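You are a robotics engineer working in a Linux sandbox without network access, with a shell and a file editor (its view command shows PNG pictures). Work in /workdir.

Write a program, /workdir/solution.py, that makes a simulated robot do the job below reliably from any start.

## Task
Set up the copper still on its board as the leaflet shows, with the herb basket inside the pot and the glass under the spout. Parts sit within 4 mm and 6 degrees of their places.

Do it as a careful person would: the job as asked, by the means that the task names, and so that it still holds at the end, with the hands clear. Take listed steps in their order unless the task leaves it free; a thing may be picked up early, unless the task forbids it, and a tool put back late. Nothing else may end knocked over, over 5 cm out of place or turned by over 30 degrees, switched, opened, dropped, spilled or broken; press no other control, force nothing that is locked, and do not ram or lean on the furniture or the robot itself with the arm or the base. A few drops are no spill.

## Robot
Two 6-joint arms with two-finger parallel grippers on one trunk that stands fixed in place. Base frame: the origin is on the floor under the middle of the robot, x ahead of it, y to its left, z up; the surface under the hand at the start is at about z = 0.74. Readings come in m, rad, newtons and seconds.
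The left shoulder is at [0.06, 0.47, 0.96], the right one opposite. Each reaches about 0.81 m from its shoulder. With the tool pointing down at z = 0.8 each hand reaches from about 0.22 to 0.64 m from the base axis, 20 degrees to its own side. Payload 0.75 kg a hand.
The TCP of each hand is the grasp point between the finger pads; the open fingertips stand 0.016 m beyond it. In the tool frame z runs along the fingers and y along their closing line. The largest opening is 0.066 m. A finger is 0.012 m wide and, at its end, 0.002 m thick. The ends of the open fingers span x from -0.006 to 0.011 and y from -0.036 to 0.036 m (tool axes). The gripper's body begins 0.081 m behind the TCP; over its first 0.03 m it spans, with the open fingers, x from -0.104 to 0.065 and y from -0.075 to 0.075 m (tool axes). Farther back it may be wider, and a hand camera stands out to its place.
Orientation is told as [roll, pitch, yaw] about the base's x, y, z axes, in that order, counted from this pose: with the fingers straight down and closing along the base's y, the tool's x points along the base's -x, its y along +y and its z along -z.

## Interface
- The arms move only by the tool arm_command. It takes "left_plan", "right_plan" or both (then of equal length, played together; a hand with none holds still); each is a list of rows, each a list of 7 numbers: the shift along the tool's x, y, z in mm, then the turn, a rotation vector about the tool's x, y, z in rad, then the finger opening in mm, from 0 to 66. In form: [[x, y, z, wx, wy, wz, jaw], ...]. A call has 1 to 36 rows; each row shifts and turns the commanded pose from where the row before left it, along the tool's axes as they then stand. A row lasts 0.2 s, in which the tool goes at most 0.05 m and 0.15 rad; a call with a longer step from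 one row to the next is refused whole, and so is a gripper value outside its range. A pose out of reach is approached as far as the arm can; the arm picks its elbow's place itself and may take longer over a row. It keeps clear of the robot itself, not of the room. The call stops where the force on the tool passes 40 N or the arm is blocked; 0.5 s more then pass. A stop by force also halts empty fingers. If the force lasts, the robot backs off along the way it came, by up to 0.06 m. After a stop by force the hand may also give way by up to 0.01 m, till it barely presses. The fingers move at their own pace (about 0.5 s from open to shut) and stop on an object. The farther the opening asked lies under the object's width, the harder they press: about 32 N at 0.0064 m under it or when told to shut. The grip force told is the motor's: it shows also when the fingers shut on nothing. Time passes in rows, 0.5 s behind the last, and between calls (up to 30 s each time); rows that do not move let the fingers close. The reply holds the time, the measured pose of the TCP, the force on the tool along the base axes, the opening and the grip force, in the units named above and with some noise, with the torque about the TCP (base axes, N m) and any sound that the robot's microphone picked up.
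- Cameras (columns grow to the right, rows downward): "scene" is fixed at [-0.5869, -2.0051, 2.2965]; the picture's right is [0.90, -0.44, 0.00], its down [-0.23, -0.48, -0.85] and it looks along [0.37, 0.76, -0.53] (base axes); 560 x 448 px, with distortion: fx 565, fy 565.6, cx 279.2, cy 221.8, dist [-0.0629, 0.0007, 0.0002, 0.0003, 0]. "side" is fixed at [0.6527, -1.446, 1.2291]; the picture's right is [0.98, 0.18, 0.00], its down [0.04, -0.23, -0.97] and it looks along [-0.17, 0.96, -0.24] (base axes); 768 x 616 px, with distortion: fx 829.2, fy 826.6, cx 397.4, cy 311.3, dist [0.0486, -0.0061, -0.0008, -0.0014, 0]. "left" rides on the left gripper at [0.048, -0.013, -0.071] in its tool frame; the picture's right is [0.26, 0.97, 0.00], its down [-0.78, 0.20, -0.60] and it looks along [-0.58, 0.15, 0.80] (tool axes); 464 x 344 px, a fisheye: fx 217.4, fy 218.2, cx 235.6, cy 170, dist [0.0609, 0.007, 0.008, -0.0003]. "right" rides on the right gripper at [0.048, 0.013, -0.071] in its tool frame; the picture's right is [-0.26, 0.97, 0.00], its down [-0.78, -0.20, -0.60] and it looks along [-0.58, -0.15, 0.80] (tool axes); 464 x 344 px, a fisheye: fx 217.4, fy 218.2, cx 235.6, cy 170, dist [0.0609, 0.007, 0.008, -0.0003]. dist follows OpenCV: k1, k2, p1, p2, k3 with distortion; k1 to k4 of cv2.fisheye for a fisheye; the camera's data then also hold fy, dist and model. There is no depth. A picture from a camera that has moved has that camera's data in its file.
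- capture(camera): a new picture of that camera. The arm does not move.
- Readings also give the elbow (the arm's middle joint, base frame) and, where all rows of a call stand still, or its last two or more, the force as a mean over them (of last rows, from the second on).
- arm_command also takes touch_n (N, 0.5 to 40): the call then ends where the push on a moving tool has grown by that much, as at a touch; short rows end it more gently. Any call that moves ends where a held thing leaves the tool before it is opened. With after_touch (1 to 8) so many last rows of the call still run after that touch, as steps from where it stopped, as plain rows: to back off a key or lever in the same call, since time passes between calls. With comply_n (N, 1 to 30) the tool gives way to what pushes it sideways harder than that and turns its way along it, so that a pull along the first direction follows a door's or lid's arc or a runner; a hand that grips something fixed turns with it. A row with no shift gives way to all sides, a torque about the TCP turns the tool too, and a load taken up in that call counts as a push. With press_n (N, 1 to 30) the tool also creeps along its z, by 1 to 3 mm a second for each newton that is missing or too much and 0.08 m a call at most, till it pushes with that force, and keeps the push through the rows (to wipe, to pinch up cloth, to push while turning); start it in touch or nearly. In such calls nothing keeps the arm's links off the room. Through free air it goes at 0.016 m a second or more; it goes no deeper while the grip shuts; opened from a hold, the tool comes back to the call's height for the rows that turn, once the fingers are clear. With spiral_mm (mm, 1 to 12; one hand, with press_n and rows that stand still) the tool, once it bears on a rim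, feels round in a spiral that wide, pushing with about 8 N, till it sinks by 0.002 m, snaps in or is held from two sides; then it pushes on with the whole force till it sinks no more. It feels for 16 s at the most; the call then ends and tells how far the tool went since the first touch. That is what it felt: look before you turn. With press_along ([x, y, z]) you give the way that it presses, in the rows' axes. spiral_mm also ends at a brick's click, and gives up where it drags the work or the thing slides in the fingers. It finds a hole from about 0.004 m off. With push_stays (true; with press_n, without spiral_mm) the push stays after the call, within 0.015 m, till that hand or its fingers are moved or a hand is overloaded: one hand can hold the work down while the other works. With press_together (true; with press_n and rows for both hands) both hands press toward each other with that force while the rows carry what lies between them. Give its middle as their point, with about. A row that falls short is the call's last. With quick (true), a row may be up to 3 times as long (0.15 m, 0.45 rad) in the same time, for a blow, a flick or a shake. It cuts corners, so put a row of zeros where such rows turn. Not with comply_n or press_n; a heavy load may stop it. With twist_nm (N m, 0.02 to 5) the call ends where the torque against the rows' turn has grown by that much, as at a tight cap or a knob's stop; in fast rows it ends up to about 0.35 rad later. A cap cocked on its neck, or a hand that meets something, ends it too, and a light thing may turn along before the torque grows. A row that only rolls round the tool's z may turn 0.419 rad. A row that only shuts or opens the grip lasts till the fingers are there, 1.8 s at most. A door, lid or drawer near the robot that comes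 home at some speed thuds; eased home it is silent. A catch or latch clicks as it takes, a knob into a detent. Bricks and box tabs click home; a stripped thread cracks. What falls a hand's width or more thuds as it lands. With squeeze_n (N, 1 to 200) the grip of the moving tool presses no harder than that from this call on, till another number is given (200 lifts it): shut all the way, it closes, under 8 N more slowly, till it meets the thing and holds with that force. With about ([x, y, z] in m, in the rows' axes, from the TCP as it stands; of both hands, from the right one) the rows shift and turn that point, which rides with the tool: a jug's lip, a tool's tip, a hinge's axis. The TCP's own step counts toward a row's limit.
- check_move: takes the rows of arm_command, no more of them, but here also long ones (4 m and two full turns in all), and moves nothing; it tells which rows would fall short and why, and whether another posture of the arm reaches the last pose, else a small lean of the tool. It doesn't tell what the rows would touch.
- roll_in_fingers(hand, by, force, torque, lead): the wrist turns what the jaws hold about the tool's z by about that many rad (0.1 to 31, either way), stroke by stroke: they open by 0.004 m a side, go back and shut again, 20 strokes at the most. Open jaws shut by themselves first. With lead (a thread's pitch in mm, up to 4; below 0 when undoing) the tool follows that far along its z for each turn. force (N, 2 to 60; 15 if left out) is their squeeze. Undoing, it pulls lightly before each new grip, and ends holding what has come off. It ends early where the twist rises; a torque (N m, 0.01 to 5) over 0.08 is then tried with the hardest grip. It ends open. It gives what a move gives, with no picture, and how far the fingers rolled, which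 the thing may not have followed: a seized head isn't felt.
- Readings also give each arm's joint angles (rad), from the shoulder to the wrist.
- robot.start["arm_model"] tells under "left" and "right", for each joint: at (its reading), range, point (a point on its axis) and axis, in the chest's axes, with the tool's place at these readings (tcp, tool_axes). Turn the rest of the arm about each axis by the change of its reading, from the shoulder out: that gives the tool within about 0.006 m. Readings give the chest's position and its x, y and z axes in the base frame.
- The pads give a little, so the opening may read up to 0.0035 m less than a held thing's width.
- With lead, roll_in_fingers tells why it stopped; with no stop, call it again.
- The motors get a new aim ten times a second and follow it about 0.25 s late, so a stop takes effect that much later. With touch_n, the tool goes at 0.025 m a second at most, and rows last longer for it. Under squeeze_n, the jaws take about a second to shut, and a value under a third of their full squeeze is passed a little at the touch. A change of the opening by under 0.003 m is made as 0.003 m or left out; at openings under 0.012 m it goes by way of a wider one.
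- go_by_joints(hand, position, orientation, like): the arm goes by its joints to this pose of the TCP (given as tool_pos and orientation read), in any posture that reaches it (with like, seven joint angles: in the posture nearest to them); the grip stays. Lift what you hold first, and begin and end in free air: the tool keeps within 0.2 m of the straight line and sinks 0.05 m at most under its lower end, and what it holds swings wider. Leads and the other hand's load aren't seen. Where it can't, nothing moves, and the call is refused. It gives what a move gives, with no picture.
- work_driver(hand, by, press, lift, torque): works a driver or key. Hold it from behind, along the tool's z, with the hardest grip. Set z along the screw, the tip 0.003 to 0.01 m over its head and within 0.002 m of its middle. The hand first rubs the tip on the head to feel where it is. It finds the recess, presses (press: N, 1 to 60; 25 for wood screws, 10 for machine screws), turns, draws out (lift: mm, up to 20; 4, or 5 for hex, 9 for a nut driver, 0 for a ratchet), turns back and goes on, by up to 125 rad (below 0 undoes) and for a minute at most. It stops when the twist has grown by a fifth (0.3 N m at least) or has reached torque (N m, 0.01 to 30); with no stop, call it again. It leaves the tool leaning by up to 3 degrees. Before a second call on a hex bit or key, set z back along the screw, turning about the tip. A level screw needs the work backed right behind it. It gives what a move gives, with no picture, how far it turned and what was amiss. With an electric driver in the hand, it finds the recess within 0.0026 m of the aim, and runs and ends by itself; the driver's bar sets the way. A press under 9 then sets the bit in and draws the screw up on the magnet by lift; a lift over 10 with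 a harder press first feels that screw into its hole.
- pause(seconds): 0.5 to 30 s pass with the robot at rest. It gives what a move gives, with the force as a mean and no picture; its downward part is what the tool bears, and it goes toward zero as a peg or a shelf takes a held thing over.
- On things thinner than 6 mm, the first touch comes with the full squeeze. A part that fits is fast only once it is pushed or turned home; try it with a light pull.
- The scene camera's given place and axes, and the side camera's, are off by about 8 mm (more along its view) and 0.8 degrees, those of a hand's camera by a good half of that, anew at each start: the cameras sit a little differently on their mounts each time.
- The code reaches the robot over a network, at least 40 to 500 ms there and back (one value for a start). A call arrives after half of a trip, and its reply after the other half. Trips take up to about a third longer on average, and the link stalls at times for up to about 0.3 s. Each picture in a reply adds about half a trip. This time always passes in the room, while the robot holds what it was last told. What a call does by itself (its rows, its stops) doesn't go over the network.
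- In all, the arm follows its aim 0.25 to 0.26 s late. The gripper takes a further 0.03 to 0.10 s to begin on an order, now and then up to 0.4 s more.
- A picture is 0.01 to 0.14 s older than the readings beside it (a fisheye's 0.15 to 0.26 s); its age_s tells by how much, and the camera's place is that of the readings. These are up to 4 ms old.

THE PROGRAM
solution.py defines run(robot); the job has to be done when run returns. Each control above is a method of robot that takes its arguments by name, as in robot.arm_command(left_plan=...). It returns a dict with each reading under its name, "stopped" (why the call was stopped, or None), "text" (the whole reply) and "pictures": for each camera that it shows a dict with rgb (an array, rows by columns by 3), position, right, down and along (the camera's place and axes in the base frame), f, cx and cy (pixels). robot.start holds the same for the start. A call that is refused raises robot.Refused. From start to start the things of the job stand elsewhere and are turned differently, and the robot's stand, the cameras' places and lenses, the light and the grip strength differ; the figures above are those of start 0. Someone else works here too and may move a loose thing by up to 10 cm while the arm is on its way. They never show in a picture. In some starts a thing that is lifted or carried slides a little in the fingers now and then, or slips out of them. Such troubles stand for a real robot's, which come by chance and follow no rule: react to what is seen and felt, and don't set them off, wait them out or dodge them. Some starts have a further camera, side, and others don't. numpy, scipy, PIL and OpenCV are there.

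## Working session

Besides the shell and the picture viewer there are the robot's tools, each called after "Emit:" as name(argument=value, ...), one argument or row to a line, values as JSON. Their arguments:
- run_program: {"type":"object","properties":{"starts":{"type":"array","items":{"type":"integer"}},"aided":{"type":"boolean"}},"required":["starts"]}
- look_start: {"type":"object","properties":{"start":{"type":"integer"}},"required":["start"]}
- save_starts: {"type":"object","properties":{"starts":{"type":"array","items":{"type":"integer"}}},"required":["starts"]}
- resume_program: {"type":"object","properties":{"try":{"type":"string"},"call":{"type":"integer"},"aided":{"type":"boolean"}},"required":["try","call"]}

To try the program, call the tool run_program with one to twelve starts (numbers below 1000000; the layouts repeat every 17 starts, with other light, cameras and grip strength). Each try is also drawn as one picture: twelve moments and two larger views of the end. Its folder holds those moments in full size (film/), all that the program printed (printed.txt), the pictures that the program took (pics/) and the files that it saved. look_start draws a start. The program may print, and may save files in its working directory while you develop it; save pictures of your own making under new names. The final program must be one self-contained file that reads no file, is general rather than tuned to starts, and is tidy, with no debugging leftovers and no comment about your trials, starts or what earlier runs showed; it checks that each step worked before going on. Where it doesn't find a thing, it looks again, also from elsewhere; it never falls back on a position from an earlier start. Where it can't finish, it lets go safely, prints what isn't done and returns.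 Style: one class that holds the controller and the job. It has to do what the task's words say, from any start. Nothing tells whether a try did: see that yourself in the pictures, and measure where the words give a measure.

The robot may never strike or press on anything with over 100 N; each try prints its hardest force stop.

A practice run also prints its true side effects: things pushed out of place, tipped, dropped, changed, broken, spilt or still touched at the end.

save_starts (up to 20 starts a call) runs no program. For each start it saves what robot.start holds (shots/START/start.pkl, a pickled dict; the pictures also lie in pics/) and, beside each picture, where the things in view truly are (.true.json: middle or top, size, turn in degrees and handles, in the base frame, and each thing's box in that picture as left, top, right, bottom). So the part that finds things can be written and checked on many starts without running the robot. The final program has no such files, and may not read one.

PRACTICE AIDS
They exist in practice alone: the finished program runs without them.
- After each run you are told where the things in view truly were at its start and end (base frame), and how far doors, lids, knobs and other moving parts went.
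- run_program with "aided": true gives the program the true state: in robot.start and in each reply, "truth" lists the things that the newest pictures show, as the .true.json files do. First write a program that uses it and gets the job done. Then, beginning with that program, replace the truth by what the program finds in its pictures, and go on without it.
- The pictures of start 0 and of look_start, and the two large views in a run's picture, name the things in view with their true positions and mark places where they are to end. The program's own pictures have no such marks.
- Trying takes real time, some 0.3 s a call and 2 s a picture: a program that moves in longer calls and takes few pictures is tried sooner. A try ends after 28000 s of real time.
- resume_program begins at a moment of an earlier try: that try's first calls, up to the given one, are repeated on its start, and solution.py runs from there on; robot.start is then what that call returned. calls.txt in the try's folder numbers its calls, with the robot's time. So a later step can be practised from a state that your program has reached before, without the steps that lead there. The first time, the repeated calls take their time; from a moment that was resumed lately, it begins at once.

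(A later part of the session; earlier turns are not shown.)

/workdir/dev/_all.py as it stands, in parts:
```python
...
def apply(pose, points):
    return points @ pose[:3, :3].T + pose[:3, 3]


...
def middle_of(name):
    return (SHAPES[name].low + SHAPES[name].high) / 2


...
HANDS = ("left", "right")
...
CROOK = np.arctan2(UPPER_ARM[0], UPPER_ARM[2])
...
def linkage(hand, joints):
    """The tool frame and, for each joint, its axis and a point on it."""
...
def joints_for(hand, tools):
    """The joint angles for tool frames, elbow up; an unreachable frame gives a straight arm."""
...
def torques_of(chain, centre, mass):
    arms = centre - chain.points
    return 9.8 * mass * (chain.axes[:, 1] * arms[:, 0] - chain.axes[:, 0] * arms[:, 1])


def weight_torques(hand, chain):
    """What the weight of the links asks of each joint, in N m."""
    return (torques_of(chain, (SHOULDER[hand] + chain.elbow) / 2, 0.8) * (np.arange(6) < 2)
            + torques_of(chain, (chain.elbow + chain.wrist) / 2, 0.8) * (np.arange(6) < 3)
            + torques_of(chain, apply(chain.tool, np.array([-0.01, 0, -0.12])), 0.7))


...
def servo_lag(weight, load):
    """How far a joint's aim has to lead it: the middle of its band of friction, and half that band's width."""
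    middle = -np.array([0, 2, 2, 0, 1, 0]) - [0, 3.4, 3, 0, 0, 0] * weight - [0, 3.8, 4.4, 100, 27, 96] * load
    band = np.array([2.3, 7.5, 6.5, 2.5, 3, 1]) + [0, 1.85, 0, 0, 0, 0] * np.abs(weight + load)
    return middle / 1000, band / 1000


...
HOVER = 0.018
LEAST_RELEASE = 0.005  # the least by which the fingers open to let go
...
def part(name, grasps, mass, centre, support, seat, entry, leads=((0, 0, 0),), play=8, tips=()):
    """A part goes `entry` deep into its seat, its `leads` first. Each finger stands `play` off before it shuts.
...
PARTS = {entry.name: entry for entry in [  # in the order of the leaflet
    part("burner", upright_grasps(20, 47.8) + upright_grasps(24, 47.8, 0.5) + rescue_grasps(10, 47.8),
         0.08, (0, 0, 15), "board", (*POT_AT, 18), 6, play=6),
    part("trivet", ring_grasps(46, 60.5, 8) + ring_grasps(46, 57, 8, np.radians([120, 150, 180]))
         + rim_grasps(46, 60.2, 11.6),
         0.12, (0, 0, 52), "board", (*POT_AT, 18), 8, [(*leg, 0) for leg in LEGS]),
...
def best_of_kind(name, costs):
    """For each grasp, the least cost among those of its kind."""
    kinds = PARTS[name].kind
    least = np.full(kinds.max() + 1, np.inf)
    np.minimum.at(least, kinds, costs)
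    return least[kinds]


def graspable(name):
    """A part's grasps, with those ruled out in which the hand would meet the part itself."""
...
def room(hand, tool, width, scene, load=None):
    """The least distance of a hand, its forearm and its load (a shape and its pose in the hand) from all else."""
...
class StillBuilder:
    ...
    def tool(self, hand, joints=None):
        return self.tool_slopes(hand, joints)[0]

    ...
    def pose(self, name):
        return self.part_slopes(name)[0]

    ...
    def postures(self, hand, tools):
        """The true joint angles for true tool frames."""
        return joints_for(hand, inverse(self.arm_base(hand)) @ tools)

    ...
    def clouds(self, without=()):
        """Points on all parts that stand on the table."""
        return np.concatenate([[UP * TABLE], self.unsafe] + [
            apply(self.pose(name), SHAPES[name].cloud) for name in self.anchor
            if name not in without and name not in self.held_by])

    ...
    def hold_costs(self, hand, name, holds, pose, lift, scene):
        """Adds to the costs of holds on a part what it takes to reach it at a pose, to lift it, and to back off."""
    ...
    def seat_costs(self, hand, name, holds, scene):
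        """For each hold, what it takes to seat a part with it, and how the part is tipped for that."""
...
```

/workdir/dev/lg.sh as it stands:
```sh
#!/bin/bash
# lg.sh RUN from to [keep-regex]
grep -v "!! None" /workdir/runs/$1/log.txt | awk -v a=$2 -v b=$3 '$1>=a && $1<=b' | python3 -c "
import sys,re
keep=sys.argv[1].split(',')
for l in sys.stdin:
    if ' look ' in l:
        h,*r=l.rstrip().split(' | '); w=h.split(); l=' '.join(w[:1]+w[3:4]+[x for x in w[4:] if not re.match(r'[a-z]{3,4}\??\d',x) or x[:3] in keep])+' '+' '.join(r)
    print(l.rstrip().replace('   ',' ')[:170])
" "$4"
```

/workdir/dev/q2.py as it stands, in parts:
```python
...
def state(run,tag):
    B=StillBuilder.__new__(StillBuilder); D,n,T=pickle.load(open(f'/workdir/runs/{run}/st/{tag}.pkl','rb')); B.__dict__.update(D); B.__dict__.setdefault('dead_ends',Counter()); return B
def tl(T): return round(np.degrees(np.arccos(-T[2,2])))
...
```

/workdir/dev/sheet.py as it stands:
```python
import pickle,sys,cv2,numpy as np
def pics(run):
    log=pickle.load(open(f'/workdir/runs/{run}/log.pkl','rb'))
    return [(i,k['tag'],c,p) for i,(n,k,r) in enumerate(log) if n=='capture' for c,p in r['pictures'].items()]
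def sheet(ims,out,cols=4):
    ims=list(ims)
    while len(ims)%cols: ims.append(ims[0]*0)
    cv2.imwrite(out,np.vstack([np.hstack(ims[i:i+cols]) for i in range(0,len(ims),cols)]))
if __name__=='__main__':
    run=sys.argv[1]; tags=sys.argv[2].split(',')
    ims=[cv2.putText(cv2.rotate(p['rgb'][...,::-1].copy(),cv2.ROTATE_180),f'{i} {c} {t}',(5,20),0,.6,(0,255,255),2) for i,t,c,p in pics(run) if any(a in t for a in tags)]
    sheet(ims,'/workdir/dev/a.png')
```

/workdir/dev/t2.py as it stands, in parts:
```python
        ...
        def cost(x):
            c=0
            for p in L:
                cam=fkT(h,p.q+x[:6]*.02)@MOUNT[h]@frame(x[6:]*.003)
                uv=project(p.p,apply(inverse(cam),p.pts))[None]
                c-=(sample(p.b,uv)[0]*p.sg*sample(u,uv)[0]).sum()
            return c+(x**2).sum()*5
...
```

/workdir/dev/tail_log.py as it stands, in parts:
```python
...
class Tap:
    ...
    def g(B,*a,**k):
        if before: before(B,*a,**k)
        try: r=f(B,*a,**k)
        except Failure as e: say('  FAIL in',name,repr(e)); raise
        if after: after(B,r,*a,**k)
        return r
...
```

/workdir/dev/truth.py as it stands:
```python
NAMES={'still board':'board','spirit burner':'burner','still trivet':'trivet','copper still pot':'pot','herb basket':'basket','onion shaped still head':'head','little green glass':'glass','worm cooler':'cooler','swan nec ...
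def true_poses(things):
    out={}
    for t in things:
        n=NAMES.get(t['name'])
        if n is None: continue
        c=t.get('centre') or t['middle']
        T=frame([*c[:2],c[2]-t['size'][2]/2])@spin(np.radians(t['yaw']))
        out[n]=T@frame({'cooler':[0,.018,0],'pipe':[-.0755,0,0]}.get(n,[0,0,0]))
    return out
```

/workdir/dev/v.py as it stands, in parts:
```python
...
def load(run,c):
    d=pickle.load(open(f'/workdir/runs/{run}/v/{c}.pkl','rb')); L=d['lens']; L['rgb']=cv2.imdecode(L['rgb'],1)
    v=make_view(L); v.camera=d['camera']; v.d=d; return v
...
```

```bash
cd /workdir; cat > dev/z1.py <<'E'
import pickle,sys,numpy as np
np.set_printoptions(precision=3,suppress=True,linewidth=220)
D=pickle.load(open(f'/workdir/runs/{sys.argv[1]}/st/drives.pkl','rb'))
a,b=int(sys.argv[2]),int(sys.argv[3])
for d in D:
    if a<=d['n']<=b and d['hand']==sys.argv[4]:
        m=lambda x:' '.join(f'{v*1e3:4.0f}' for v in x)
        print(d['n'],'want',d['want'][:5],'| miss',m(d['want']-d['q1']) if 'q1' in d else None,'| move',m((d['want']-d['q0'])[1:3]),'| lag',m(d['lag'][0][1:3]),m(d['lag'][1][1:3]))
E
python dev/z1.py 025_start56 139 280 left | awk 'NR<=16 || NR>50'; dev/lg.sh 025_start56 345 10000 tri | cut -c1-150 | tail -30; cat dev/q2.py
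```

```text
139 want [ 0.716  1.017  0.793 -0.489  0.648] | miss    2   -7   -2    3  -10   -3 | move  475 -1053 | lag   -3    8   -2   19
144 want [ 0.711  1.031  0.787 -0.461  0.642] | miss    2   -3    4   -6   -4    2 | move    8   -3 | lag   -8    8   -2   18
145 want [ 0.711  1.032  0.788 -0.461  0.641] | miss    2   -4    7  -11   -4   12 | move   -3    4 | lag  -10    8   -2   21
149 want [ 0.71   1.038  0.792 -0.463  0.631] | miss   -1    2    5   -2   -7    3 | move    4   13 | lag  -10   13   -4   21
150 want [ 0.71   1.038  0.792 -0.463  0.631] | miss   -1    1  -10    3   10   -2 | move    2    5 | lag   -9   17   -4   21
151 want [ 0.71   1.038  0.792 -0.463  0.631] | miss    2    1  -17   -0   10   -5 | move    2  -10 | lag   -8   10   -4   21
152 want [ 0.71   1.038  0.792 -0.463  0.631] | miss    2   -0   -2   -3    2    5 | move    1  -17 | lag   -7   10   -4    9
155 want [ 0.71   1.041  0.787 -0.458  0.631] | miss    2   -6   16   -5  -14    8 | move    6  -12 | lag   -7   10   -4    7
156 want [ 0.71   1.041  0.787 -0.459  0.631] | miss    1   -5    6   -9    4    8 | move   -6   17 | lag  -11   10   -4   19
157 want [ 0.71   1.041  0.787 -0.459  0.631] | miss    0   -2   -8    6   10   -5 | move   -5    6 | lag  -11   14   -8   19
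158 want [ 0.71   1.041  0.787 -0.459  0.631] | miss    0    5   -6   -2   -3    3 | move   -2   -8 | lag  -11    9   -9   19
161 want [ 0.709  1.041  0.786 -0.452  0.634] | miss   -3   -3   15    6  -15   -6 | move    5   -8 | lag  -11    9   -5   15
162 want [ 0.709  1.041  0.786 -0.452  0.634] | miss   -1   -2    9    1   -2   -6 | move   -3   15 | lag  -13    9   -5   25
163 want [ 0.709  1.041  0.786 -0.452  0.634] | miss    3    4  -16    4   14   -2 | move   -2    9 | lag  -13   16   -7   25
164 want [ 0.709  1.041  0.786 -0.452  0.634] | miss   -1    4  -22    4   13   -6 | move    4  -16 | lag  -13    4   -4   25
167 want [ 0.707  1.042  0.782 -0.443  0.638] | miss   -1    5  -13   -6    2    7 | move    7  -28 | lag  -10    4   -4   10
224 want [ 0.696  1.118  0.584 -0.31   0.838] | miss   -3   -8   19   -1  -16    7 | move    9  -18 | lag   -7    7   -3   16
227 want [ 0.692  1.204  0.395 -0.274  0.977] | miss   -1   -3    1    5    3   -3 | move   82 -180 | lag  -13    7   -3   29
228 want [ 0.692  1.203  0.397 -0.274  0.975] | miss    2  -15   43   -9  -16   12 | move   -4    3 | lag  -15    7   -3   29
229 want [ 0.692  1.203  0.397 -0.274  0.975] | miss    2    9  -35    5   21  -11 | move  -15   43 | lag  -15   28  -14   29
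230 want [ 0.692  1.203  0.398 -0.274  0.974] | miss    1    6  -20    0   13    0 | move    9  -35 | lag  -15    7   -8   29
233 want [ 0.693  1.206  0.392 -0.277  0.98 ] | miss    1    5  -11    0    4    3 | move   16  -39 | lag  -11    7   -8   15
234 want [ 0.693  1.206  0.392 -0.277  0.98 ] | miss   -0   -0   40    2  -23    2 | move    5  -11 | lag   -8    7   -8    8
235 want [ 0.693  1.206  0.392 -0.277  0.98 ] | miss   -3   15  -44    8   21  -11 | move   -0   40 | lag   -8    7   -8   29
236 want [ 0.693  1.206  0.392 -0.276  0.979] | miss   -1    6  -17    2    7   -7 | move   15  -43 | lag    3  -14   -8   29
239 want [ 0.693  1.197  0.407 -0.274  0.974] | miss    0   -8   27   -7   -6    9 | move    5  -12 | lag    7  -14   -8   17
240 want [ 0.693  1.197  0.408 -0.274  0.973] | miss   -1   13  -18    3    6   -4 | move   -9   28 | lag    1  -14   -8   36
241 want [ 0.693  1.197  0.409 -0.274  0.973] | miss    1  -29   38   -5  -17    8 | move   13  -17 | lag    1  -26    1   36
242 want [ 0.693  1.196  0.41  -0.274  0.972] | miss   -2   -1  -11    3    7   -4 | move  -29   39 | lag  -19  -26    1   57
245 want [ 0.693  1.203  0.398 -0.276  0.982] | miss   -1    4  -22    3   16   -6 | move   12  -35 | lag  -19  -33    1   57
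246 want [ 0.693  1.203  0.398 -0.276  0.982] | miss   -1   -4    3    2   -2   -3 | move    4  -22 | lag  -16  -33    1   41
247 want [ 0.693  1.203  0.398 -0.276  0.981] | miss    1   -2   -5    2   -1   -2 | move   -4    4 | lag  -19  -33    1   43
248 want [ 0.693  1.203  0.398 -0.276  0.981] | miss   -1    7    9   -6  -13    7 | move   -2   -5 | lag  -19  -37   -0   43
250 want [ 0.692  1.204  0.436 -0.276  0.937] | miss    0   11   27   -2  -21    6 | move   13   38 | lag  -19  -37    5   50
253 want [ 0.691  1.192  0.424 -0.274  0.941] | miss    0    3   11   -4   -1    8 | move    2   11 | lag  -19  -37    5   50
257 want [ 0.688  1.283  0.202 -0.232  1.196] | miss   -1   51  -65    4   22   -1 | move   96 -223 | lag  -19  -37    5   50
258 want [ 0.688  1.282  0.202 -0.232  1.196] | miss   -0   56  -90    8   43  -15 | move   51  -65 | lag  -19  -37   26   29
259 want [ 0.688  1.282  0.202 -0.232  1.196] | miss   -0   70  -78    2   35   -8 | move   56  -90 | lag    2  -58   26   29
260 want [ 0.688  1.282  0.202 -0.232  1.196] | miss    2   91  -72   -3   25   -1 | move   70  -78 | lag   23  -58   26    8
263 want [ 0.686  1.283  0.2   -0.232  1.189] | miss   -1   94  -59    4    2   -2 | move   78  -49 | lag   44  -58   26  -13
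264 want [ 0.686  1.283  0.2   -0.232  1.189] | miss    1   91  -59   -4   11    0 | move   94  -59 | lag   65  -58   26  -34
265 want [ 0.686  1.283  0.2   -0.232  1.189] | miss    1   95  -60    2   14   -3 | move   91  -59 | lag   86  -58   26  -55
266 want [ 0.686  1.283  0.2   -0.232  1.189] | miss    0  174 -101    3   41   -5 | move   95  -60 | lag  107  -58   26  -76
271 want [ 0.684  1.284  0.2   -0.229  1.193] | miss    0  145  -70    1    6    5 | move  171  -95 | lag  128  -58   26  -97
272 want [ 0.684  1.284  0.2   -0.229  1.193] | miss None | move  145  -70 | lag  149  -58   26 -118
from lib import *
from v import load
def state(run,tag):
    B=StillBuilder.__new__(StillBuilder); D,n,T=pickle.load(open(f'/workdir/runs/{run}/st/{tag}.pkl','rb')); B.__dict__.update(D); B.__dict__.setdefault('dead_ends',Counter()); return B
def tl(T): return round(np.degrees(np.arccos(-T[2,2])))
if __name__=='__main__':
  for run,tag,call,n in (('024_start52','c174',169,'trivet'),('024_start49','c365',359,'head')):
    B=state(run,tag); P=load(run,call).d['poses'][n]; B.believe(n,P,spread(1,1)); print(n,P[:3,3],'axis',P[:3,2])
    part=graspable(n); scene=B.clouds([n])
    for h in HANDS:
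        r=part.cost+B.reach_costs(h,n,P@part.frames,HOVER); c=B.hold_costs(h,n,(part.frames,part.opening,part.cost),P,HOVER,scene)
        print(h,len(c),'self-free',np.isfinite(part.cost).sum(),'reach',np.isfinite(r).sum(),'room',np.isfinite(c).sum())
        for i in np.argsort(c)[:min(6,np.isfinite(c).sum())]: print('   ',c[i].round(1),'part tilt',tl(part.frames[i]),'world',tl(P@part.frames[i]),apply(P@part.frames[i],PAD))
        for i in np.argsort(r)[:min(4,np.isfinite(r).sum())]: print('  r',r[i].round(1),'part tilt',tl(part.frames[i]),'world',tl(P@part.frames[i]),apply(P@part.frames[i],PAD),round(room(h,P@part.frames[i],part.opening[i],scene)*1e3,1))
    try: print(B.best_grasp(n))
    except Failure as e: print(e)
```

```bash
cd /workdir/dev; export OMP_NUM_THREADS=1 OPENBLAS_NUM_THREADS=1; cat lib.py | head -30; cat > z2.py <<'E'
from lib import *
import glob
rows=[]
for f in glob.glob('/workdir/runs/02[245]_start*/st/drives.pkl'):
    D=pickle.load(open(f,'rb'))
    for d in D:
        if 'q1' not in d: continue
        h=d['hand']; qc=joints_for(h,d['cmd']); ch=linkage(h,d['q1'])
        m=PARTS[d['load']].mass if d['load'] else 0
        load=torques_of(ch,apply(ch.tool@d['own'],middle_of(d['load'])),m) if m else np.zeros(6)
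        mid,band=servo_lag(weight_torques(h,ch),load)
        rows.append(np.r_[d['q1'][2]-CROOK,(d['q1']-qc+mid)*1e3,(d['want']-d['q0'])*1e3,m,d['q1'][3],np.linalg.norm(d['F'])])
R=np.array(rows); print(len(R))
for lo,hi in ((.3,.55),(.55,.7),(.7,.9),(.9,1.2),(1.2,1.6),(1.6,3)):
    S=R[(R[:,0]>lo)&(R[:,0]<hi)&(R[:,13]<.2)]
    print(lo,hi,len(S),'mean',S[:,1:7].mean(0).round(1),'sd',S[:,1:7].std(0).round(1),'corr 2-4',np.corrcoef(S[:,3],S[:,5])[0,1].round(2),'F',S[:,15].mean().round(1))
    for name,sel in (('up small',(S[:,9]>0)&(S[:,9]<60)),('down small',(S[:,9]<0)&(S[:,9]>-60)),('up big',S[:,9]>60),('down big',S[:,9]<-60)):
        if sel.sum()>2: print('     ',name,sel.sum(),S[sel][:,[2,3,5]].mean(0).round(1),S[sel][:,[2,3,5]].std(0).round(1))
E
python z2.py
```

```text
import glob,pickle,sys,time
sys.path.insert(0,'/workdir/dev')
_src=''.join(open(_f).read() for _f in sorted(glob.glob('/workdir/src/*.py'))); open('/workdir/dev/_all.py','w').write(_src)
exec(compile(_src,'/workdir/dev/_all.py','exec'))
from sheet import sheet
np.set_printoptions(precision=2,suppress=True,linewidth=190)
NS=SimpleNamespace
exec(open('/workdir/dev/truth.py').read())
def overlay(view,items,s=2,label='',mask=False,gamma=1):
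    im=((view.image[...,::-1]/255)**gamma*255).astype(np.uint8)
    if mask: im[view.usable==0,2]=np.maximum(im[view.usable==0,2],170)
    im=cv2.resize(im,None,fx=s,fy=s,interpolation=cv2.INTER_CUBIC)
    for X,c in items:
        for u in project(view.lens,X): cv2.circle(im,tuple(np.round(((u+.5)*s-.5)*16).astype(int)),12,c,-1,shift=4)
    return cv2.putText(cv2.rotate(im,cv2.ROTATE_180),label,(5,20),0,.55,(0,255,255),2)
def layout(s):
    import json; out={}
    for f in glob.glob(f'/workdir/shots/{s}/pics/*.true.json'):
        j=json.load(open(f)); out.update(true_poses(j if isinstance(j,list) else j['things']))
    return out
def restore(run,tag):
    B=StillBuilder.__new__(StillBuilder); D,n,truth=pickle.load(open(f'/workdir/runs/{run}/st/{tag}.pkl','rb')); B.__dict__.update(unproven=set(),mirages={n:[] for n in SHAPES},easy_torque=dict.fromkeys(HANDS,EASY_TORQUE)); B.__dict__.update(D); B.truth=truth; return B
7875
0.3 0.55 27 mean [-0.1  2.6 -9.4  1.6  0.7 -0.8] sd [ 1.4  7.7 13.2  4.9  8.5  5.6] corr 2-4 -0.94 F 18.5
      up small 7 [ 5.4 -8.7  1.5] [4.8 8.3 5.5]
      down small 16 [ 1.3 -8.6 -0.8] [ 6.9 14.   9.3]
      down big 4 [  2.7 -14.    4.9] [12.2 15.5  7.8]
0.55 0.7 113 mean [ -0.5   2.8 -10.7  -0.5  -0.    1.1] sd [ 1.9  5.9 10.9 10.9  5.5 12.5] corr 2-4 -0.68 F 12.0
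      up small 48 [  3.9 -11.8  -0.1] [ 5.8 10.3  4.8]
      down small 51 [  1.9 -10.4  -0.4] [ 5.6 11.6  5.5]
      down big 14 [ 2.3 -8.1  1.6] [6.7 9.2 7.2]
0.7 0.9 813 mean [ 0.1  0.8 -5.7  0.4 -0.5 -0.5] sd [2.2 4.8 7.9 7.6 4.7 8. ] corr 2-4 -0.58 F 10.4
      up small 313 [ 1.9 -7.1 -0.1] [4.4 7.2 4.3]
      down small 228 [ 0.7 -5.6 -0.7] [4.1 7.7 5. ]
      up big 4 [  7.3 -11.1   1. ] [ 6.5 11.8  2.8]
      down big 268 [-0.4 -4.2 -0.7] [5.4 8.5 5. ]
0.9 1.2 2968 mean [-0.1  0.2 -4.7 -0.5 -0.8 -0.1] sd [2.2 4.2 7.  6.2 4.7 6.1] corr 2-4 -0.6 F 8.1
      up small 1073 [ 0.7 -5.4 -0.6] [4.1 6.9 4.7]
      down small 870 [-0. -4. -1.] [4.2 7.1 4.6]
      up big 283 [-0.4 -3.3 -1.9] [4.6 7.9 4.9]
      down big 742 [-0.1 -4.9 -0.5] [4.3 6.4 4.5]
1.2 1.6 1735 mean [-0.2 -0.4 -3.6 -0.3 -1.7 -0. ] sd [2.8 4.2 5.5 5.9 4.2 6.1] corr 2-4 -0.4 F 6.0
      up small 428 [-0.7 -3.5 -1.6] [5.3 5.6 4.4]
      down small 432 [-0.5 -3.3 -1.6] [3.7 5.1 4.1]
      up big 583 [-0.3 -3.7 -1.9] [3.8 5.6 3.8]
      down big 292 [ 0.2 -3.7 -1.4] [3.6 5.4 4.5]
1.6 3 1413 mean [ 0.1  0.4 -4.6 -1.  -1.4  0.3] sd [4.2 3.9 5.2 4.6 4.1 5.9] corr 2-4 -0.38 F 5.1
      up small 304 [-0.3 -3.7 -1.6] [3.8 4.8 3.7]
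      down small 206 [-0.3 -4.3 -2.3] [3.9 5.  3.6]
      up big 803 [ 0.9 -5.3 -1.1] [3.9 5.3 4.3]
      down big 100 [-0.1 -2.7 -2.2] [3.8 5.7 4.4]
```

```bash
cd /workdir/dev; export OMP_NUM_THREADS=1 OPENBLAS_NUM_THREADS=1; cat > z3.py <<'E'
from lib import *
D=pickle.load(open(f'/workdir/runs/{sys.argv[1]}/st/drives.pkl','rb'))
a,b=int(sys.argv[2]),int(sys.argv[3]); ref=None
m=lambda x:' '.join(f'{v*1e3:4.0f}' for v in x[[1,2,4]])
for d in D:
    if a<=d['n']<=b and d['hand']==sys.argv[4] and 'q1' in d:
        h=d['hand']; ch=linkage(h,d['q1']); ms=PARTS[d['load']].mass if d['load'] else 0
        load=torques_of(ch,apply(ch.tool@d['own'],middle_of(d['load'])),ms) if ms else np.zeros(6)
        mid,band=servo_lag(weight_torques(h,ch),load)
        if ref is None: ref=d['want']; print('band',m(band),'mid',m(mid))
        way=np.sign(d['want']-d['q0'])*(abs(d['want']-d['q0'])>.0006)
        aim=d['want']+way*band+((1+way)*d['lag'][0]+(1-way)*d['lag'][1])/2
        qc=joints_for(h,d['cmd'])-mid
        print(d['n'],'q0',m(d['q0']-ref),'| want',m(d['want']-ref),'| aim',m(aim-ref),'| centre',m(qc-ref),'| q1',m(d['q1']-ref),'| q1-centre',m(d['q1']-qc),'| F',np.round(d['F']))
E
python z3.py 025_start56 144 212 left
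```

```text
band   26    6    3 mid  -36  -15   -5
144 q0   -8    3   19 | want    0    0    0 | aim   18   11   -2 | centre   -5   13   -1 | q1    3   -4    4 | q1-centre    8  -17    4 | F [ 6. -5. -4.]
145 q0    3   -4    4 | want    0    0   -0 | aim  -27   15   -4 | centre   -6   14   -2 | q1    4   -7    4 | q1-centre   10  -22    6 | F [-10.   9.  -5.]
149 q0    3   -8    2 | want    6    5  -11 | aim   21   25  -18 | centre   -1   22  -14 | q1    4   -0   -4 | q1-centre    5  -22   10 | F [ 7. -5. -1.]
150 q0    4   -0   -4 | want    6    5  -11 | aim   23   29  -23 | centre   -0   24  -17 | q1    5   15  -21 | q1-centre    5   -9   -4 | F [ 2. -4. -3.]
151 q0    5   15  -21 | want    6    5  -11 | aim   24   19  -10 | centre    0   20  -13 | q1    5   22  -21 | q1-centre    5    2   -8 | F [ 2. -0. -4.]
152 q0    5   22  -21 | want    6    5  -11 | aim   25    7   -3 | centre    1   14  -10 | q1    6    7  -14 | q1-centre    6   -7   -4 | F [ 8. -8. -4.]
155 q0    4   12  -17 | want   10   -1  -10 | aim   29    0   -1 | centre    4    8   -8 | q1   16  -17    3 | q1-centre   11  -25   11 | F [-4.  4. -3.]
156 q0   16  -17    3 | want   10   -1  -10 | aim  -20   16  -15 | centre    2   14  -13 | q1   15   -7  -14 | q1-centre   12  -21   -1 | F [ 7. -8. -5.]
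157 q0   15   -7  -14 | want   10   -1  -10 | aim  -23   20  -10 | centre    1   16  -12 | q1   12    7  -20 | q1-centre   11   -9   -9 | F [ 17. -15.  -4.]
158 q0   12    7  -20 | want   10   -0  -10 | aim  -24   12   -3 | centre    0   13   -8 | q1    5    5   -8 | q1-centre    5   -8    1 | F [ 1. -1. -4.]
161 q0    4    6   -8 | want   10   -2   -7 | aim   25    7   -2 | centre    2   10   -6 | q1   13  -17    7 | q1-centre   11  -27   13 | F [-7.  8. -2.]
162 q0   13  -17    7 | want   10   -2   -7 | aim  -21   14  -10 | centre    1   16  -11 | q1   12  -11   -6 | q1-centre   11  -27    5 | F [ 18. -15.  -2.]
163 q0   12  -11   -6 | want   10   -2   -7 | aim  -23   20  -11 | centre   -0   19  -12 | q1    6   14  -21 | q1-centre    6   -4  -10 | F [ 19. -18.  -3.]
164 q0    6   14  -21 | want   10   -2   -7 | aim   22   17  -12 | centre    1   13   -7 | q1    6   20  -21 | q1-centre    4    7  -14 | F [ 21. -19.  -6.]
167 q0    4   23  -22 | want   11   -5   -4 | aim   27   -1    1 | centre    4    2    2 | q1    6    8   -5 | q1-centre    3    6   -7 | F [-14.  13.  -4.]
168 q0    6    8   -5 | want   11   -5   -4 | aim   30  -11    2 | centre    5   -2    2 | q1    9  -10    4 | q1-centre    3   -8    2 | F [-11.  11.  -4.]
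169 q0    9  -10    4 | want   11   -5   -4 | aim   31    6    3 | centre    6   -1   -1 | q1   16  -27    8 | q1-centre   10  -27    9 | F [-19.  17.  -2.]
170 q0   16  -27    8 | want   11   -5   -4 | aim  -19   21   -6 | centre    5    7   -5 | q1   14  -22    3 | q1-centre   10  -30    8 | F [11. -9. -1.]
175 q0    4   34  -30 | want   -5   29  -31 | aim  -37   27  -38 | centre  -13   48  -35 | q1  -12   42  -42 | q1-centre    1   -6   -7 | F [ 10. -10.  -5.]
176 q0  -12   42  -42 | want   -5   29  -32 | aim   12   19  -32 | centre  -10   44  -31 | q1  -11   28  -33 | q1-centre   -1  -15   -1 | F [ 14. -12.  -2.]
177 q0  -11   28  -33 | want   -5   29  -32 | aim   16   68  -31 | centre   -8   44  -31 | q1   -6   42  -27 | q1-centre    3   -2    4 | F [-14.  13.  -4.]
178 q0   -6   42  -27 | want   -5   29  -32 | aim   -8   20  -31 | centre   -8   40  -32 | q1   -5   13  -26 | q1-centre    3  -27    7 | F [ 13. -12.  -1.]
181 q0   -7   17  -27 | want   40  -86   76 | aim   62  -84   74 | centre   38  -70   73 | q1   43  -92   85 | q1-centre    6  -22   11 | F [-21.  17.  -3.]
182 q0   43  -92   85 | want   40  -84   74 | aim   12  -54   71 | centre   36  -66   69 | q1   43  -85   78 | q1-centre    7  -19   10 | F [-19.  16.  -4.]
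183 q0   43  -85   78 | want   40  -84   74 | aim   10  -53   68 | centre   35  -65   67 | q1   41  -80   70 | q1-centre    7  -14    3 | F [ 9. -8. -3.]
186 q0   35  -68   59 | want   40  -83   74 | aim   59  -77   66 | centre   34  -67   68 | q1   37  -75   67 | q1-centre    3   -8   -2 | F [ 3. -2. -3.]
191 q0   20  -41   58 | want   32  -69   66 | aim   53  -69   63 | centre   27  -55   63 | q1   22  -49   57 | q1-centre   -5    6   -6 | F [ 9. -8. -3.]
192 q0   22  -49   57 | want   32  -69   66 | aim   60  -83   69 | centre   30  -62   66 | q1   42  -83   70 | q1-centre   12  -21    5 | F [ 20. -18.  -5.]
195 q0   34  -57   61 | want   31  -68   65 | aim    1  -72   65 | centre   26  -57   63 | q1   32  -54   55 | q1-centre    6    2   -8 | F [ 23. -21.  -5.]
196 q0   32  -54   55 | want   31  -68   65 | aim   -0  -82   72 | centre   26  -61   67 | q1   25  -59   59 | q1-centre   -2    3   -8 | F [ 22. -18.  -4.]
198 q0   22  -54   58 | want   88 -154  127 | aim  109 -174  138 | centre   85 -150  131 | q1   79 -162  134 | q1-centre   -6  -11    3 | F [ 8. -6. -2.]
201 q0   76 -155  131 | want   67 -162  145 | aim   40 -183  156 | centre   64 -159  149 | q1   59 -152  135 | q1-centre   -5    7  -14 | F [ 6. -6. -4.]
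205 q0   58 -149  137 | want   67 -156  147 | aim   88 -176  158 | centre   64 -152  151 | q1   60 -145  140 | q1-centre   -4    7  -11 | F [ 20. -17.  -3.]
206 q0   60 -145  140 | want   67 -156  147 | aim   93 -184  163 | centre   66 -156  154 | q1   60 -157  145 | q1-centre   -6   -1   -9 | F [ 3. -4. -2.]
207 q0   60 -157  145 | want   67 -156  147 | aim   97 -128  164 | centre   68 -156  154 | q1   65 -162  151 | q1-centre   -3   -6   -3 | F [-22.  20.  -3.]
208 q0   65 -162  151 | want   67 -156  147 | aim   98 -124  144 | centre   69 -154  152 | q1   82 -159  151 | q1-centre   13   -6   -2 | F [-15.  13.  -6.]
211 q0   78 -153  147 | want   84 -195  184 | aim  105 -222  198 | centre   81 -191  188 | q1   87 -228  201 | q1-centre    6  -37   13 | F [ 14. -12.  -0.]
212 q0   87 -228  201 | want   83 -194  183 | aim   56 -160  177 | centre   79 -180  181 | q1   87 -196  186 | q1-centre    8  -16    5 | F [-14.  12.  -4.]
```

```bash
cd /workdir; cat src/5_grasps.py | sed -n 1,189p; cat src/2_parts.py | sed -n 1,88p | grep -n -i "trivet\|board" 
```

```text
# ---------------------------------------------------------------- grasps and viewpoints

PAD = np.array([3, 0, 9]) * MM  # where in the tool frame a part is gripped
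BACK_OFF = 0.05
HOVER = 0.018
LEAST_RELEASE = 0.005  # the least by which the fingers open to let go
GRAZE = -0.0025  # the shapes are generous, so this much overlap will do as a last resort
STOPOVER_COST = 2.0
TABLE_EDGE = 0.22
AZIMUTHS = np.arange(0, 360, 7.5) * DEG
FINE_TURNS = np.arange(0, 360, 3.75) * DEG
TILTS = np.arange(-15, 91, 7.5) * DEG
RESCUE = 1.5  # the cost of a grasp that is meant for a part that has fallen over


def grasp_at(point, axes):
    return frame(np.array(point) * MM, axes) @ frame(-PAD)


def upright_grasps(height, width, cost=0.0, round_part=True, azimuths=AZIMUTHS, tilts=TILTS):
    """Grasps on an upright cylinder. Those of one kind are the same grasp if the part is turned."""
    return [(grasp_at((0, 0, height), aimed(azimuth, tilt)), width, (height, tilt, round_part or azimuth), cost)
            for azimuth in azimuths for tilt in tilts]


def rescue_grasps(height, width):
    """Grasps on a cylinder from its side and from its foot."""
    return upright_grasps(height, width, RESCUE, azimuths=AZIMUTHS[::2], tilts=np.arange(60, 181, 15) * DEG)


def ring_grasps(radius, height, width, tilts=TILTS):
    """Grasps across the wall of a ring that stands on three legs."""
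    return [(grasp_at((radius * np.cos(angle), radius * np.sin(angle), height), aimed(angle + side * np.pi / 2, tilt)),
             width, (tilt, side, i % (len(AZIMUTHS) // 3)), min(0.5 * tilt ** 2, RESCUE))
            for i, angle in enumerate(AZIMUTHS) for side in (1, -1) for tilt in tilts]


def rim_grasps(radius, height, width):
    """Grasps on the upper and lower face of a ring, from outside."""
    on_edge = [rotation([0, 0, side * np.pi / 2]) for side in (1, -1)]
    return [(grasp_at((radius * np.cos(angle), radius * np.sin(angle), height),
                      aimed(angle + np.pi + slant * DEG, np.pi / 2) @ roll), width, (slant, k, i % 8, "rim"), RESCUE)
            for i, angle in enumerate(AZIMUTHS[::2]) for slant in (-35, 0, 35) for k, roll in enumerate(on_edge)]


def bar_grasps(point, slope, width, cost):
    """Grasps on a bar that runs along x and rises by `slope` degrees."""
    bar, grasps = np.array([np.cos(slope * DEG), 0, np.sin(slope * DEG)]), []
    for azimuth in AZIMUTHS[::2]:
        for tilt in TILTS[TILTS > 0]:
            along = aimed(azimuth, tilt)[:, 2]
            for side in (1, -1):
                closing = side * unit(np.cross(along, bar))
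                if abs(along @ bar) < 0.93:
                    grasps.append((grasp_at(point, np.c_[np.cross(closing, along), closing, along]), width,
                                   (tilt, azimuth, side, point[0]), cost + 0.4 * (along @ bar) ** 2))
    return grasps


def tippings(radius, angle):
    """A round foot tipped over its edge, in eight directions."""
    edge = frame([radius * MM, 0, 0])
    tipped = edge @ frame(axes=rotation([0, angle * DEG, 0])) @ inverse(edge)
    return [spin(way) @ tipped @ spin(-way) for way in np.arange(8) * np.pi / 4]


def part(name, grasps, mass, centre, support, seat, entry, leads=((0, 0, 0),), play=8, tips=()):
    """A part goes `entry` deep into its seat, its `leads` first. Each finger stands `play` off before it shuts.

    Where there is no room for the hand, it may be let go in one of the poses `tips`, from which it rights itself.
    """
    frames, widths, kinds, costs = zip(*grasps)
    index = {kind: i for i, kind in enumerate(dict.fromkeys(kinds))}
    widths = np.array(widths) * MM
    return SimpleNamespace(
        name=name, frames=np.array(frames), width=widths, opening=np.minimum(widths + 2 * play * MM, OPEN),
        kind=np.array([index[kind] for kind in kinds]), cost=np.array(costs, float), checked=False, mass=mass,
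        centre=np.array(centre) * MM, support=support, seat=np.array(seat) * MM, entry=entry * MM,
        leads=np.array(leads) * MM, tips=[np.eye(4), *tips])


PARTS = {entry.name: entry for entry in [  # in the order of the leaflet
    part("burner", upright_grasps(20, 47.8) + upright_grasps(24, 47.8, 0.5) + rescue_grasps(10, 47.8),
         0.08, (0, 0, 15), "board", (*POT_AT, 18), 6, play=6),
    part("trivet", ring_grasps(46, 60.5, 8) + ring_grasps(46, 57, 8, np.radians([120, 150, 180]))
         + rim_grasps(46, 60.2, 11.6),
         0.12, (0, 0, 52), "board", (*POT_AT, 18), 8, [(*leg, 0) for leg in LEGS]),
    part("pot", upright_grasps(93, 53) + rescue_grasps(95, 53), 0.25, (0, 0, 42), "trivet", (0, 0, 58), 8),
    part("basket", upright_grasps(57, 14) + rescue_grasps(17, 46.4), 0.03, (0, 0, 25), "pot", (0, 0, 66), 38),
    part("head", upright_grasps(92, 21) + rescue_grasps(94, 21), 0.12, (0, 0, 42), "pot", (0, 0, 92), 13.5),
    part("glass", upright_grasps(44, 41.2) + upright_grasps(51, 42, 0.3, azimuths=FINE_TURNS) + rescue_grasps(12, 37.6),
         0.04, (0, 0, 24), "board", (*GLASS_AT, 18), 6, play=6, tips=tippings(18, 8) + tippings(18, 13)),
    part("cooler", upright_grasps(90, 17.8, round_part=False),
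         0.25, (0, -2, 35), "board", (*COOLER_AT, 100), 16, [(0, 20, 0), (0, -20, 0)]),
    part("pipe", bar_grasps((52, 0, 116.8), -7, 13.2, 0) + bar_grasps((28, 0, 116), 10, 13.9, 0.7)
         + bar_grasps((85, 0, 107.1), -22, 12.3, 0.7) + bar_grasps((125, 0, 84.8), -38, 11.2, 3 * RESCUE)
         + upright_grasps(84, 29.4, 2 * RESCUE, False, np.radians([60, 75, 90, 105, 120, 240, 255, 270, 285, 300]),
                          np.arange(15, 136, 15) * DEG),
         0.07, (55, 0, 92), "head", (0, 0, 12), 17, [(0, 0, 74.5), (PIPE_SPAN, 0, 0)]),
    part("thermometer", upright_grasps(36.5, 34) + rescue_grasps(12, 4.4),
         0.02, (0, 0, 35), "pipe", (0, 0, 116), 20, play=6),
]}
# What has to come off before a part can be moved.
COVERS = {"burner": ["trivet"], "trivet": ["pot"], "pot": ["head", "basket"], "basket": ["head"], "head": ["pipe"],
          "cooler": ["pipe"], "pipe": ["thermometer"]}


def backed(tool, distance=BACK_OFF):
    return tool @ frame(-UP * distance)


def same_turns(name):
    """The turns about its upright that leave a part as it is."""
    return [spin(angle) for angle in (np.arange(0, 6.28, PERIOD[name]) if name in PERIOD else FINE_TURNS)]


def best_of_kind(name, costs):
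    """For each grasp, the least cost among those of its kind."""
    kinds = PARTS[name].kind
    least = np.full(kinds.max() + 1, np.inf)
    np.minimum.at(least, kinds, costs)
    return least[kinds]


def graspable(name):
    """A part's grasps, with those ruled out in which the hand would meet the part itself."""
    grasps, cloud = PARTS[name], SHAPES[name].cloud
    if not grasps.checked:
        for i, tool in enumerate(grasps.frames):
            way_in = [hand_room(backed(tool, back), grasps.opening[i], cloud) for back in (0, 0.012, 0.025)]
            if hand_room(tool, grasps.width[i] + 4 * MM, cloud) < 0 or min(way_in) < 2 * MM:
                grasps.cost[i] = np.inf
        grasps.checked = True
    return grasps


def free_air(points, fence=0.70):
    """The least distance of points from the table, the robot's platform and the leaflet's stand."""
    x, y, z = points.T
    leaflet = np.maximum(0.87 * (fence + 0.55 * (z - TABLE) - x), np.abs(y) - 0.42)
    return min(z.min() - TABLE, np.maximum(x - 0.22, z - 0.91).min(), leaflet.min(), 0.84 - x.max())


def free_spots(name, scene):
    """Points on the table with room for a part."""
    radius = np.abs([SHAPES[name].low[:2], SHAPES[name].high[:2]]).max() * (0.75 if name == "pipe" else 1)
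    spots = np.mgrid[0.3:0.67:0.02, -0.44:0.45:0.02, TABLE:1:1].reshape(3, -1).T
    clear = cKDTree(scene[:, :2]).query(spots[:, :2])[0] - radius
    return spots[(clear > 0.015) & (spots[:, 0] - radius > TABLE_EDGE + 0.01)]


def arm_cloud(hand, tool, width, step=3):
    """Points on the surface of a whole arm."""
    chain = linkage(hand, joints_for(hand, tool))
    links = np.r_[np.linspace(SHOULDER[hand], chain.elbow, 12), np.linspace(chain.elbow, chain.wrist, 16)]
    around = unit(np.delete(np.indices((3, 3, 3)).reshape(3, -1).T - 1.0, 13, 0)) * LINK_RADIUS
    return np.concatenate([(links[:, None] + around).reshape(-1, 3)]
                          + [apply(pose, model.cloud[::step]) for model, pose in hand_pieces(tool, width)])


def room(hand, tool, width, scene, load=None):
    """The least distance of a hand, its forearm and its load (a shape and its pose in the hand) from all else."""
    least = min(hand_room(tool, width, scene), free_air(apply(tool, finger_corners(width)), 0.8),
                free_air(apply(tool, PALM_CORNERS)))
    high = scene[scene[:, 2] > 0.9]
    if len(high):
        chain = linkage(hand, joints_for(hand, tool))
        along = chain.wrist - chain.elbow
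        nearest = chain.elbow + np.outer(np.clip((high - chain.elbow) @ along / FOREARM ** 2, 0, 1.05), along)
        least = min(least, np.linalg.norm(high - nearest, axis=1).min() - LINK_RADIUS)
    if load:
        model, pose = load[0], tool @ load[1]
        local = apply(inverse(pose), scene)
        local = local[((local > model.low - 0.03) & (local < model.high + 0.03)).all(1)]
        least = min(least, distance_to(model, local).min(initial=0.03), free_air(apply(pose, model.cloud[::4]), 0.8))
    return least


def viewpoints(mount, target, distances):
    """Tool frames from which the camera has a target over the fingers, and the ways in which it then looks."""
    axes = np.array([aimed(azimuth, tilt) for azimuth in AZIMUTHS[::2] for tilt in TILTS[2::2]])
    rays = [mount[:3, :3] @ unit(np.array([side, up, 1])) for side, up in ((-0.5, -0.62), (0, -0.4), (0.5, -0.62))]
    axes, ways = np.tile(axes, (len(rays), 1, 1)), np.concatenate([axes @ ray for ray in rays])
    tools = np.tile(np.eye(4), (len(distances), len(axes), 1, 1))
    tools[..., :3, :3] = axes
    tools[..., :3, 3] = target - np.multiply.outer(distances, ways) - axes @ mount[:3, 3]
    return tools.reshape(-1, 4, 4), np.tile(ways, (len(distances), 1)), np.repeat(distances, len(axes))
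11:    "board": shape(
21:    "trivet": shape(ring(42.3, 49.9, 54.4, 66), *[rod(3.3, 0, 54.4, at=leg) for leg in LEGS]),
48:COLOUR_OF = {"board": "dark wood", "rest": "pale wood", "pot": "copper", "cooler": "copper", "head": "copper",
49:             "pipe": "copper", "trivet": "iron", "basket": "brass", "burner": "brass", "glass": "green",
52:PERIOD = {"board": 2 * np.pi, "rest": 2 * np.pi, "pipe": 2 * np.pi, "cooler": 2 * np.pi, "trivet": 2 * np.pi / 3}
53:LONG = ("board", "rest", "pipe")
```

```bash
cd /workdir/dev; export OMP_NUM_THREADS=1 OPENBLAS_NUM_THREADS=1; cat > z4.py <<'E'
from q2 import *
B=state('025_start56','trivet'); n='trivet'; part=graspable(n); scene=B.clouds([n]); P=B.pose(n); S=B.seat(n)
for h in HANDS:
    take=B.hold_costs(h,n,(part.frames,part.opening,part.cost),P,HOVER,scene)
    seat,_=B.seat_costs(h,n,(part.frames,part.width+LEAST_RELEASE,0*part.cost.clip(0,9)),scene)
    k=best_of_kind(n,take); tot=k+seat
    print(h)
    for i in np.argsort(tot)[:6]: print('  tot',tot[i].round(2),'take',k[i].round(2),'own',part.cost[i].round(2),'seat',seat[i].round(2),'tilt',tl(part.frames[i]),B.postures(h,S@part.frames[i]))
    for t in (45,52,60,67,68,75):
        c=[i for i in np.argsort(seat+part.cost) if tl(part.frames[i])==t][:1]
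        for i in c: print('   t',t,'take',k[i].round(2),'own',part.cost[i].round(2),'seat',seat[i].round(2),B.postures(h,S@part.frames[i]),round(room(h,S@part.frames[i],.013,scene)*1e3,1))
E
python z4.py
cat > z5.py <<'E'
from lib import *
import glob,re
# fine moves per insertion against the elbow's bend
out=[]
for f in sorted(glob.glob('/workdir/runs/02[0-5]_start*/st/drives.pkl')):
    D=pickle.load(open(f,'rb')); g={}
    for d in D:
        if d['load'] and 'q1' in d and np.abs(d['want']-d['q0']).max()<.08 and d['learn']:
            g.setdefault((d['load'],d['hand']),[]).append(d)
    for (n,h),L in g.items():
        e=[ (linkage(h,d['q1']).tool-linkage(h,d['want']).tool)[:3,3] for d in L]
        out.append((np.median([d['want'][2]-CROOK for d in L]),len(L),np.sqrt(np.mean(np.square(e)[:,2]))*1e3,np.sqrt(np.mean(np.square(e)[:,:2].sum(1)))*1e3,np.min(np.array(e)[:,2])*1e3,n,f.split('/')[3],np.median([d['want'][4] for d in L])))
out.sort()
for o in out[:22]: print('bend %.2f n %d rms z %.1f xy %.1f minz %.1f'%o[:5],*o[5:7],'wrist %.2f'%o[7])
A=np.array([o[:5] for o in out])
for lo,hi in ((0,.7),(.7,.85),(.85,1),(1,1.3),(1.3,3)): s=(A[:,0]>lo)&(A[:,0]<hi); print(lo,hi,s.sum(),A[s].mean(0))
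E
python z5.py
```

```text
left
  tot 3.31 take 0.67 own 0.31 seat 2.64 tilt 45 [ 0.7   1.05  0.84 -0.48  0.56  0.67]
  tot 3.67 take 0.81 own 0.31 seat 2.86 tilt 45 [ 0.66  1.05  0.83 -0.28  0.5   0.38]
  tot 3.94 take 0.56 own 0.31 seat 3.37 tilt 45 [ 0.73  1.06  0.81 -0.62  0.65  0.89]
  tot 4.56 take 0.99 own 0.31 seat 3.57 tilt 45 [ 0.63  1.07  0.79 -0.04  0.5   0.05]
  tot 5.91 take 0.49 own 0.31 seat 5.42 tilt 45 [ 0.76  1.09  0.74 -0.69  0.78  1.05]
  tot 6.11 take 1.67 own 0.31 seat 4.45 tilt 45 [ 0.62  1.08  0.76  0.67  0.74 -1.02]
   t 45 take 0.67 own 0.31 seat 2.64 [ 0.7   1.05  0.84 -0.48  0.56  0.67] 24.3
   t 52 take inf own inf seat inf [ 0.89  1.39  0.2  -0.73  2.17  2.15] 24.2
   t 60 take inf own inf seat inf [ 0.9   1.42  0.2  -0.84  2.23  2.11] 25.9
   t 68 take inf own inf seat inf [ 0.91  1.45  0.2  -0.97  2.28  2.05] 18.0
   t 75 take inf own inf seat inf [ 0.92  1.48  0.2  -1.1   2.33  1.98] 8.0
right
  tot inf take inf own 0.03 seat inf tilt 15 [0.7  1.29 0.2  0.19 1.47 2.35]
  tot inf take inf own 0.01 seat inf tilt 8 [0.73 1.28 0.2  0.09 1.57 2.38]
  tot inf take inf own 0.0 seat inf tilt 0 [ 0.76  1.28  0.2  -0.    1.67  2.4 ]
  tot inf take inf own 0.01 seat inf tilt 8 [ 0.78  1.28  0.2  -0.09  1.76  2.42]
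  tot inf take inf own 0.03 seat inf tilt 15 [ 0.8   1.29  0.2  -0.17  1.85  2.42]
  tot inf take inf own 0.08 seat inf tilt 23 [ 0.83  1.31  0.2  -0.26  1.94  2.42]
   t 45 take inf own 0.31 seat 7.18 [ 0.7   1.16  0.6  -0.31  0.64  0.43] 23.1
   t 52 take inf own inf seat inf [ 0.58  1.3   0.4   0.85  0.99 -1.24] 24.2
   t 60 take inf own inf seat inf [ 0.55  1.24  0.59  1.1   0.9  -1.48] 25.9
   t 68 take inf own inf seat inf [ 0.54  1.24  0.67  1.33  0.89 -1.7 ] 18.0
   t 75 take inf own inf seat inf [ 0.52  1.27  0.7   1.54  0.92 -1.87] 8.0
bend 0.43 n 59 rms z 8.4 xy 1.7 minz -9.9 trivet 025_start56 wrist 0.79
bend 0.58 n 4 rms z 2.1 xy 1.5 minz -0.1 trivet 022_start22 wrist 0.66
bend 0.65 n 32 rms z 2.3 xy 1.2 minz -5.5 burner 022_start38 wrist 0.46
bend 0.68 n 20 rms z 2.6 xy 1.4 minz -4.0 burner 022_start22 wrist 0.46
bend 0.71 n 20 rms z 2.6 xy 1.6 minz -3.7 burner 025_start56 wrist 0.46
bend 0.71 n 17 rms z 1.4 xy 0.9 minz -2.3 burner 025_start55 wrist 0.45
bend 0.72 n 20 rms z 2.0 xy 1.0 minz -3.8 trivet 024_start51 wrist 0.83
bend 0.72 n 7 rms z 2.8 xy 0.6 minz -3.3 pipe 025_start75 wrist 0.67
bend 0.72 n 9 rms z 1.5 xy 0.8 minz -1.2 thermometer 022_start26 wrist 0.53
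bend 0.73 n 6 rms z 3.1 xy 0.5 minz -2.5 pipe 024_start58 wrist 0.65
bend 0.74 n 23 rms z 1.8 xy 1.0 minz -3.7 pipe 025_start61 wrist 1.44
bend 0.75 n 2 rms z 0.5 xy 0.2 minz 0.1 glass 025_start59 wrist 1.10
bend 0.77 n 3 rms z 1.0 xy 1.0 minz -1.6 glass 024_start58 wrist 0.34
bend 0.78 n 7 rms z 1.4 xy 0.9 minz -2.4 trivet 022_start26 wrist 0.60
bend 0.79 n 26 rms z 2.0 xy 1.1 minz -4.3 burner 024_start51 wrist 0.43
bend 0.79 n 7 rms z 1.6 xy 1.2 minz -3.4 trivet 025_start60 wrist 0.54
bend 0.80 n 5 rms z 3.1 xy 1.3 minz -6.3 thermometer 024_start58 wrist 0.57
bend 0.80 n 16 rms z 1.6 xy 1.4 minz -4.2 glass 024_start51 wrist 1.15
bend 0.82 n 38 rms z 2.6 xy 1.3 minz -3.7 basket 022_start22 wrist 0.47
bend 0.83 n 8 rms z 2.4 xy 1.0 minz -2.7 basket 022_start38 wrist 0.49
bend 0.84 n 7 rms z 1.0 xy 1.0 minz -1.2 burner 025_start60 wrist 0.48
bend 0.84 n 11 rms z 2.8 xy 1.1 minz -3.1 thermometer 022_start22 wrist 0.48
0 0.7 4 [ 0.59 28.75  3.85  1.48 -4.85]
0.7 0.85 20 [ 0.78 13.1   1.89  1.   -2.93]
0.85 1 57 [ 0.94 15.86  1.6   1.06 -2.84]
1 1.3 85 [ 1.1  13.06  1.38  1.13 -2.22]
1.3 3 18 [ 1.45  8.94  1.25  1.38 -2.02]
```

```bash
cd /workdir/dev; export OMP_NUM_THREADS=1 OPENBLAS_NUM_THREADS=1; cat > z6.py <<'E'
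from lib import *
import glob
L=[]
for f in sorted(glob.glob('/workdir/runs/02[0-5]_start*/st/drives.pkl')):
    if '025_start56' in f: continue
    L+=[d['lag'] for d in pickle.load(open(f,'rb'))]
L=np.abs(np.array(L)).max(1)*1e3
for p in (50,99,99.9,100): print(p,np.percentile(L,p,axis=0))
E
python z6.py; cat ed.py; grep -n "no free way" /workdir/runs/02[0-5]*/printed.txt | grep -v start56
```

```text
50 [2.16 3.73 7.5  5.79 4.21 5.47]
99 [13.49 11.16 20.03 30.72 14.91 33.26]
99.9 [32.12 27.87 26.48 39.97 22.83 50.3 ]
100 [32.12 48.87 27.99 45.4  23.65 56.91]
def sub(f,a,b):
    f='/workdir/src/'+[x for x in __import__('os').listdir('/workdir/src') if x.startswith(f)][0]
    s=open(f).read(); assert s.count(a)==1,(f,a,s.count(a)); open(f,'w').write(s.replace(a,b))
def rep(f,a,b,new):
    f='/workdir/src/'+[x for x in __import__('os').listdir('/workdir/src') if x.startswith(f)][0]
    s=open(f).read(); i=s.index(a); j=s.index(b,i+1) if b else len(s); open(f,'w').write(s[:i]+new+s[j:])
/workdir/runs/022_start20/printed.txt:2:Trouble with the trivet: the left arm finds no free way
/workdir/runs/022_start26/printed.txt:1:Trouble with the pot: the left arm finds no free way
/workdir/runs/023_start43/printed.txt:1:Trouble with the pot: the left arm finds no free way
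/workdir/runs/025_start55/printed.txt:4:Trouble with the trivet: the left arm finds no free way
/workdir/runs/025_start55/printed.txt:5:Trouble with the trivet: the left arm finds no free way
/workdir/runs/025_start55/printed.txt:6:Trouble with the trivet: the left arm finds no free way
/workdir/runs/025_start60/printed.txt:4:Trouble with the pot: the left arm finds no free way
```

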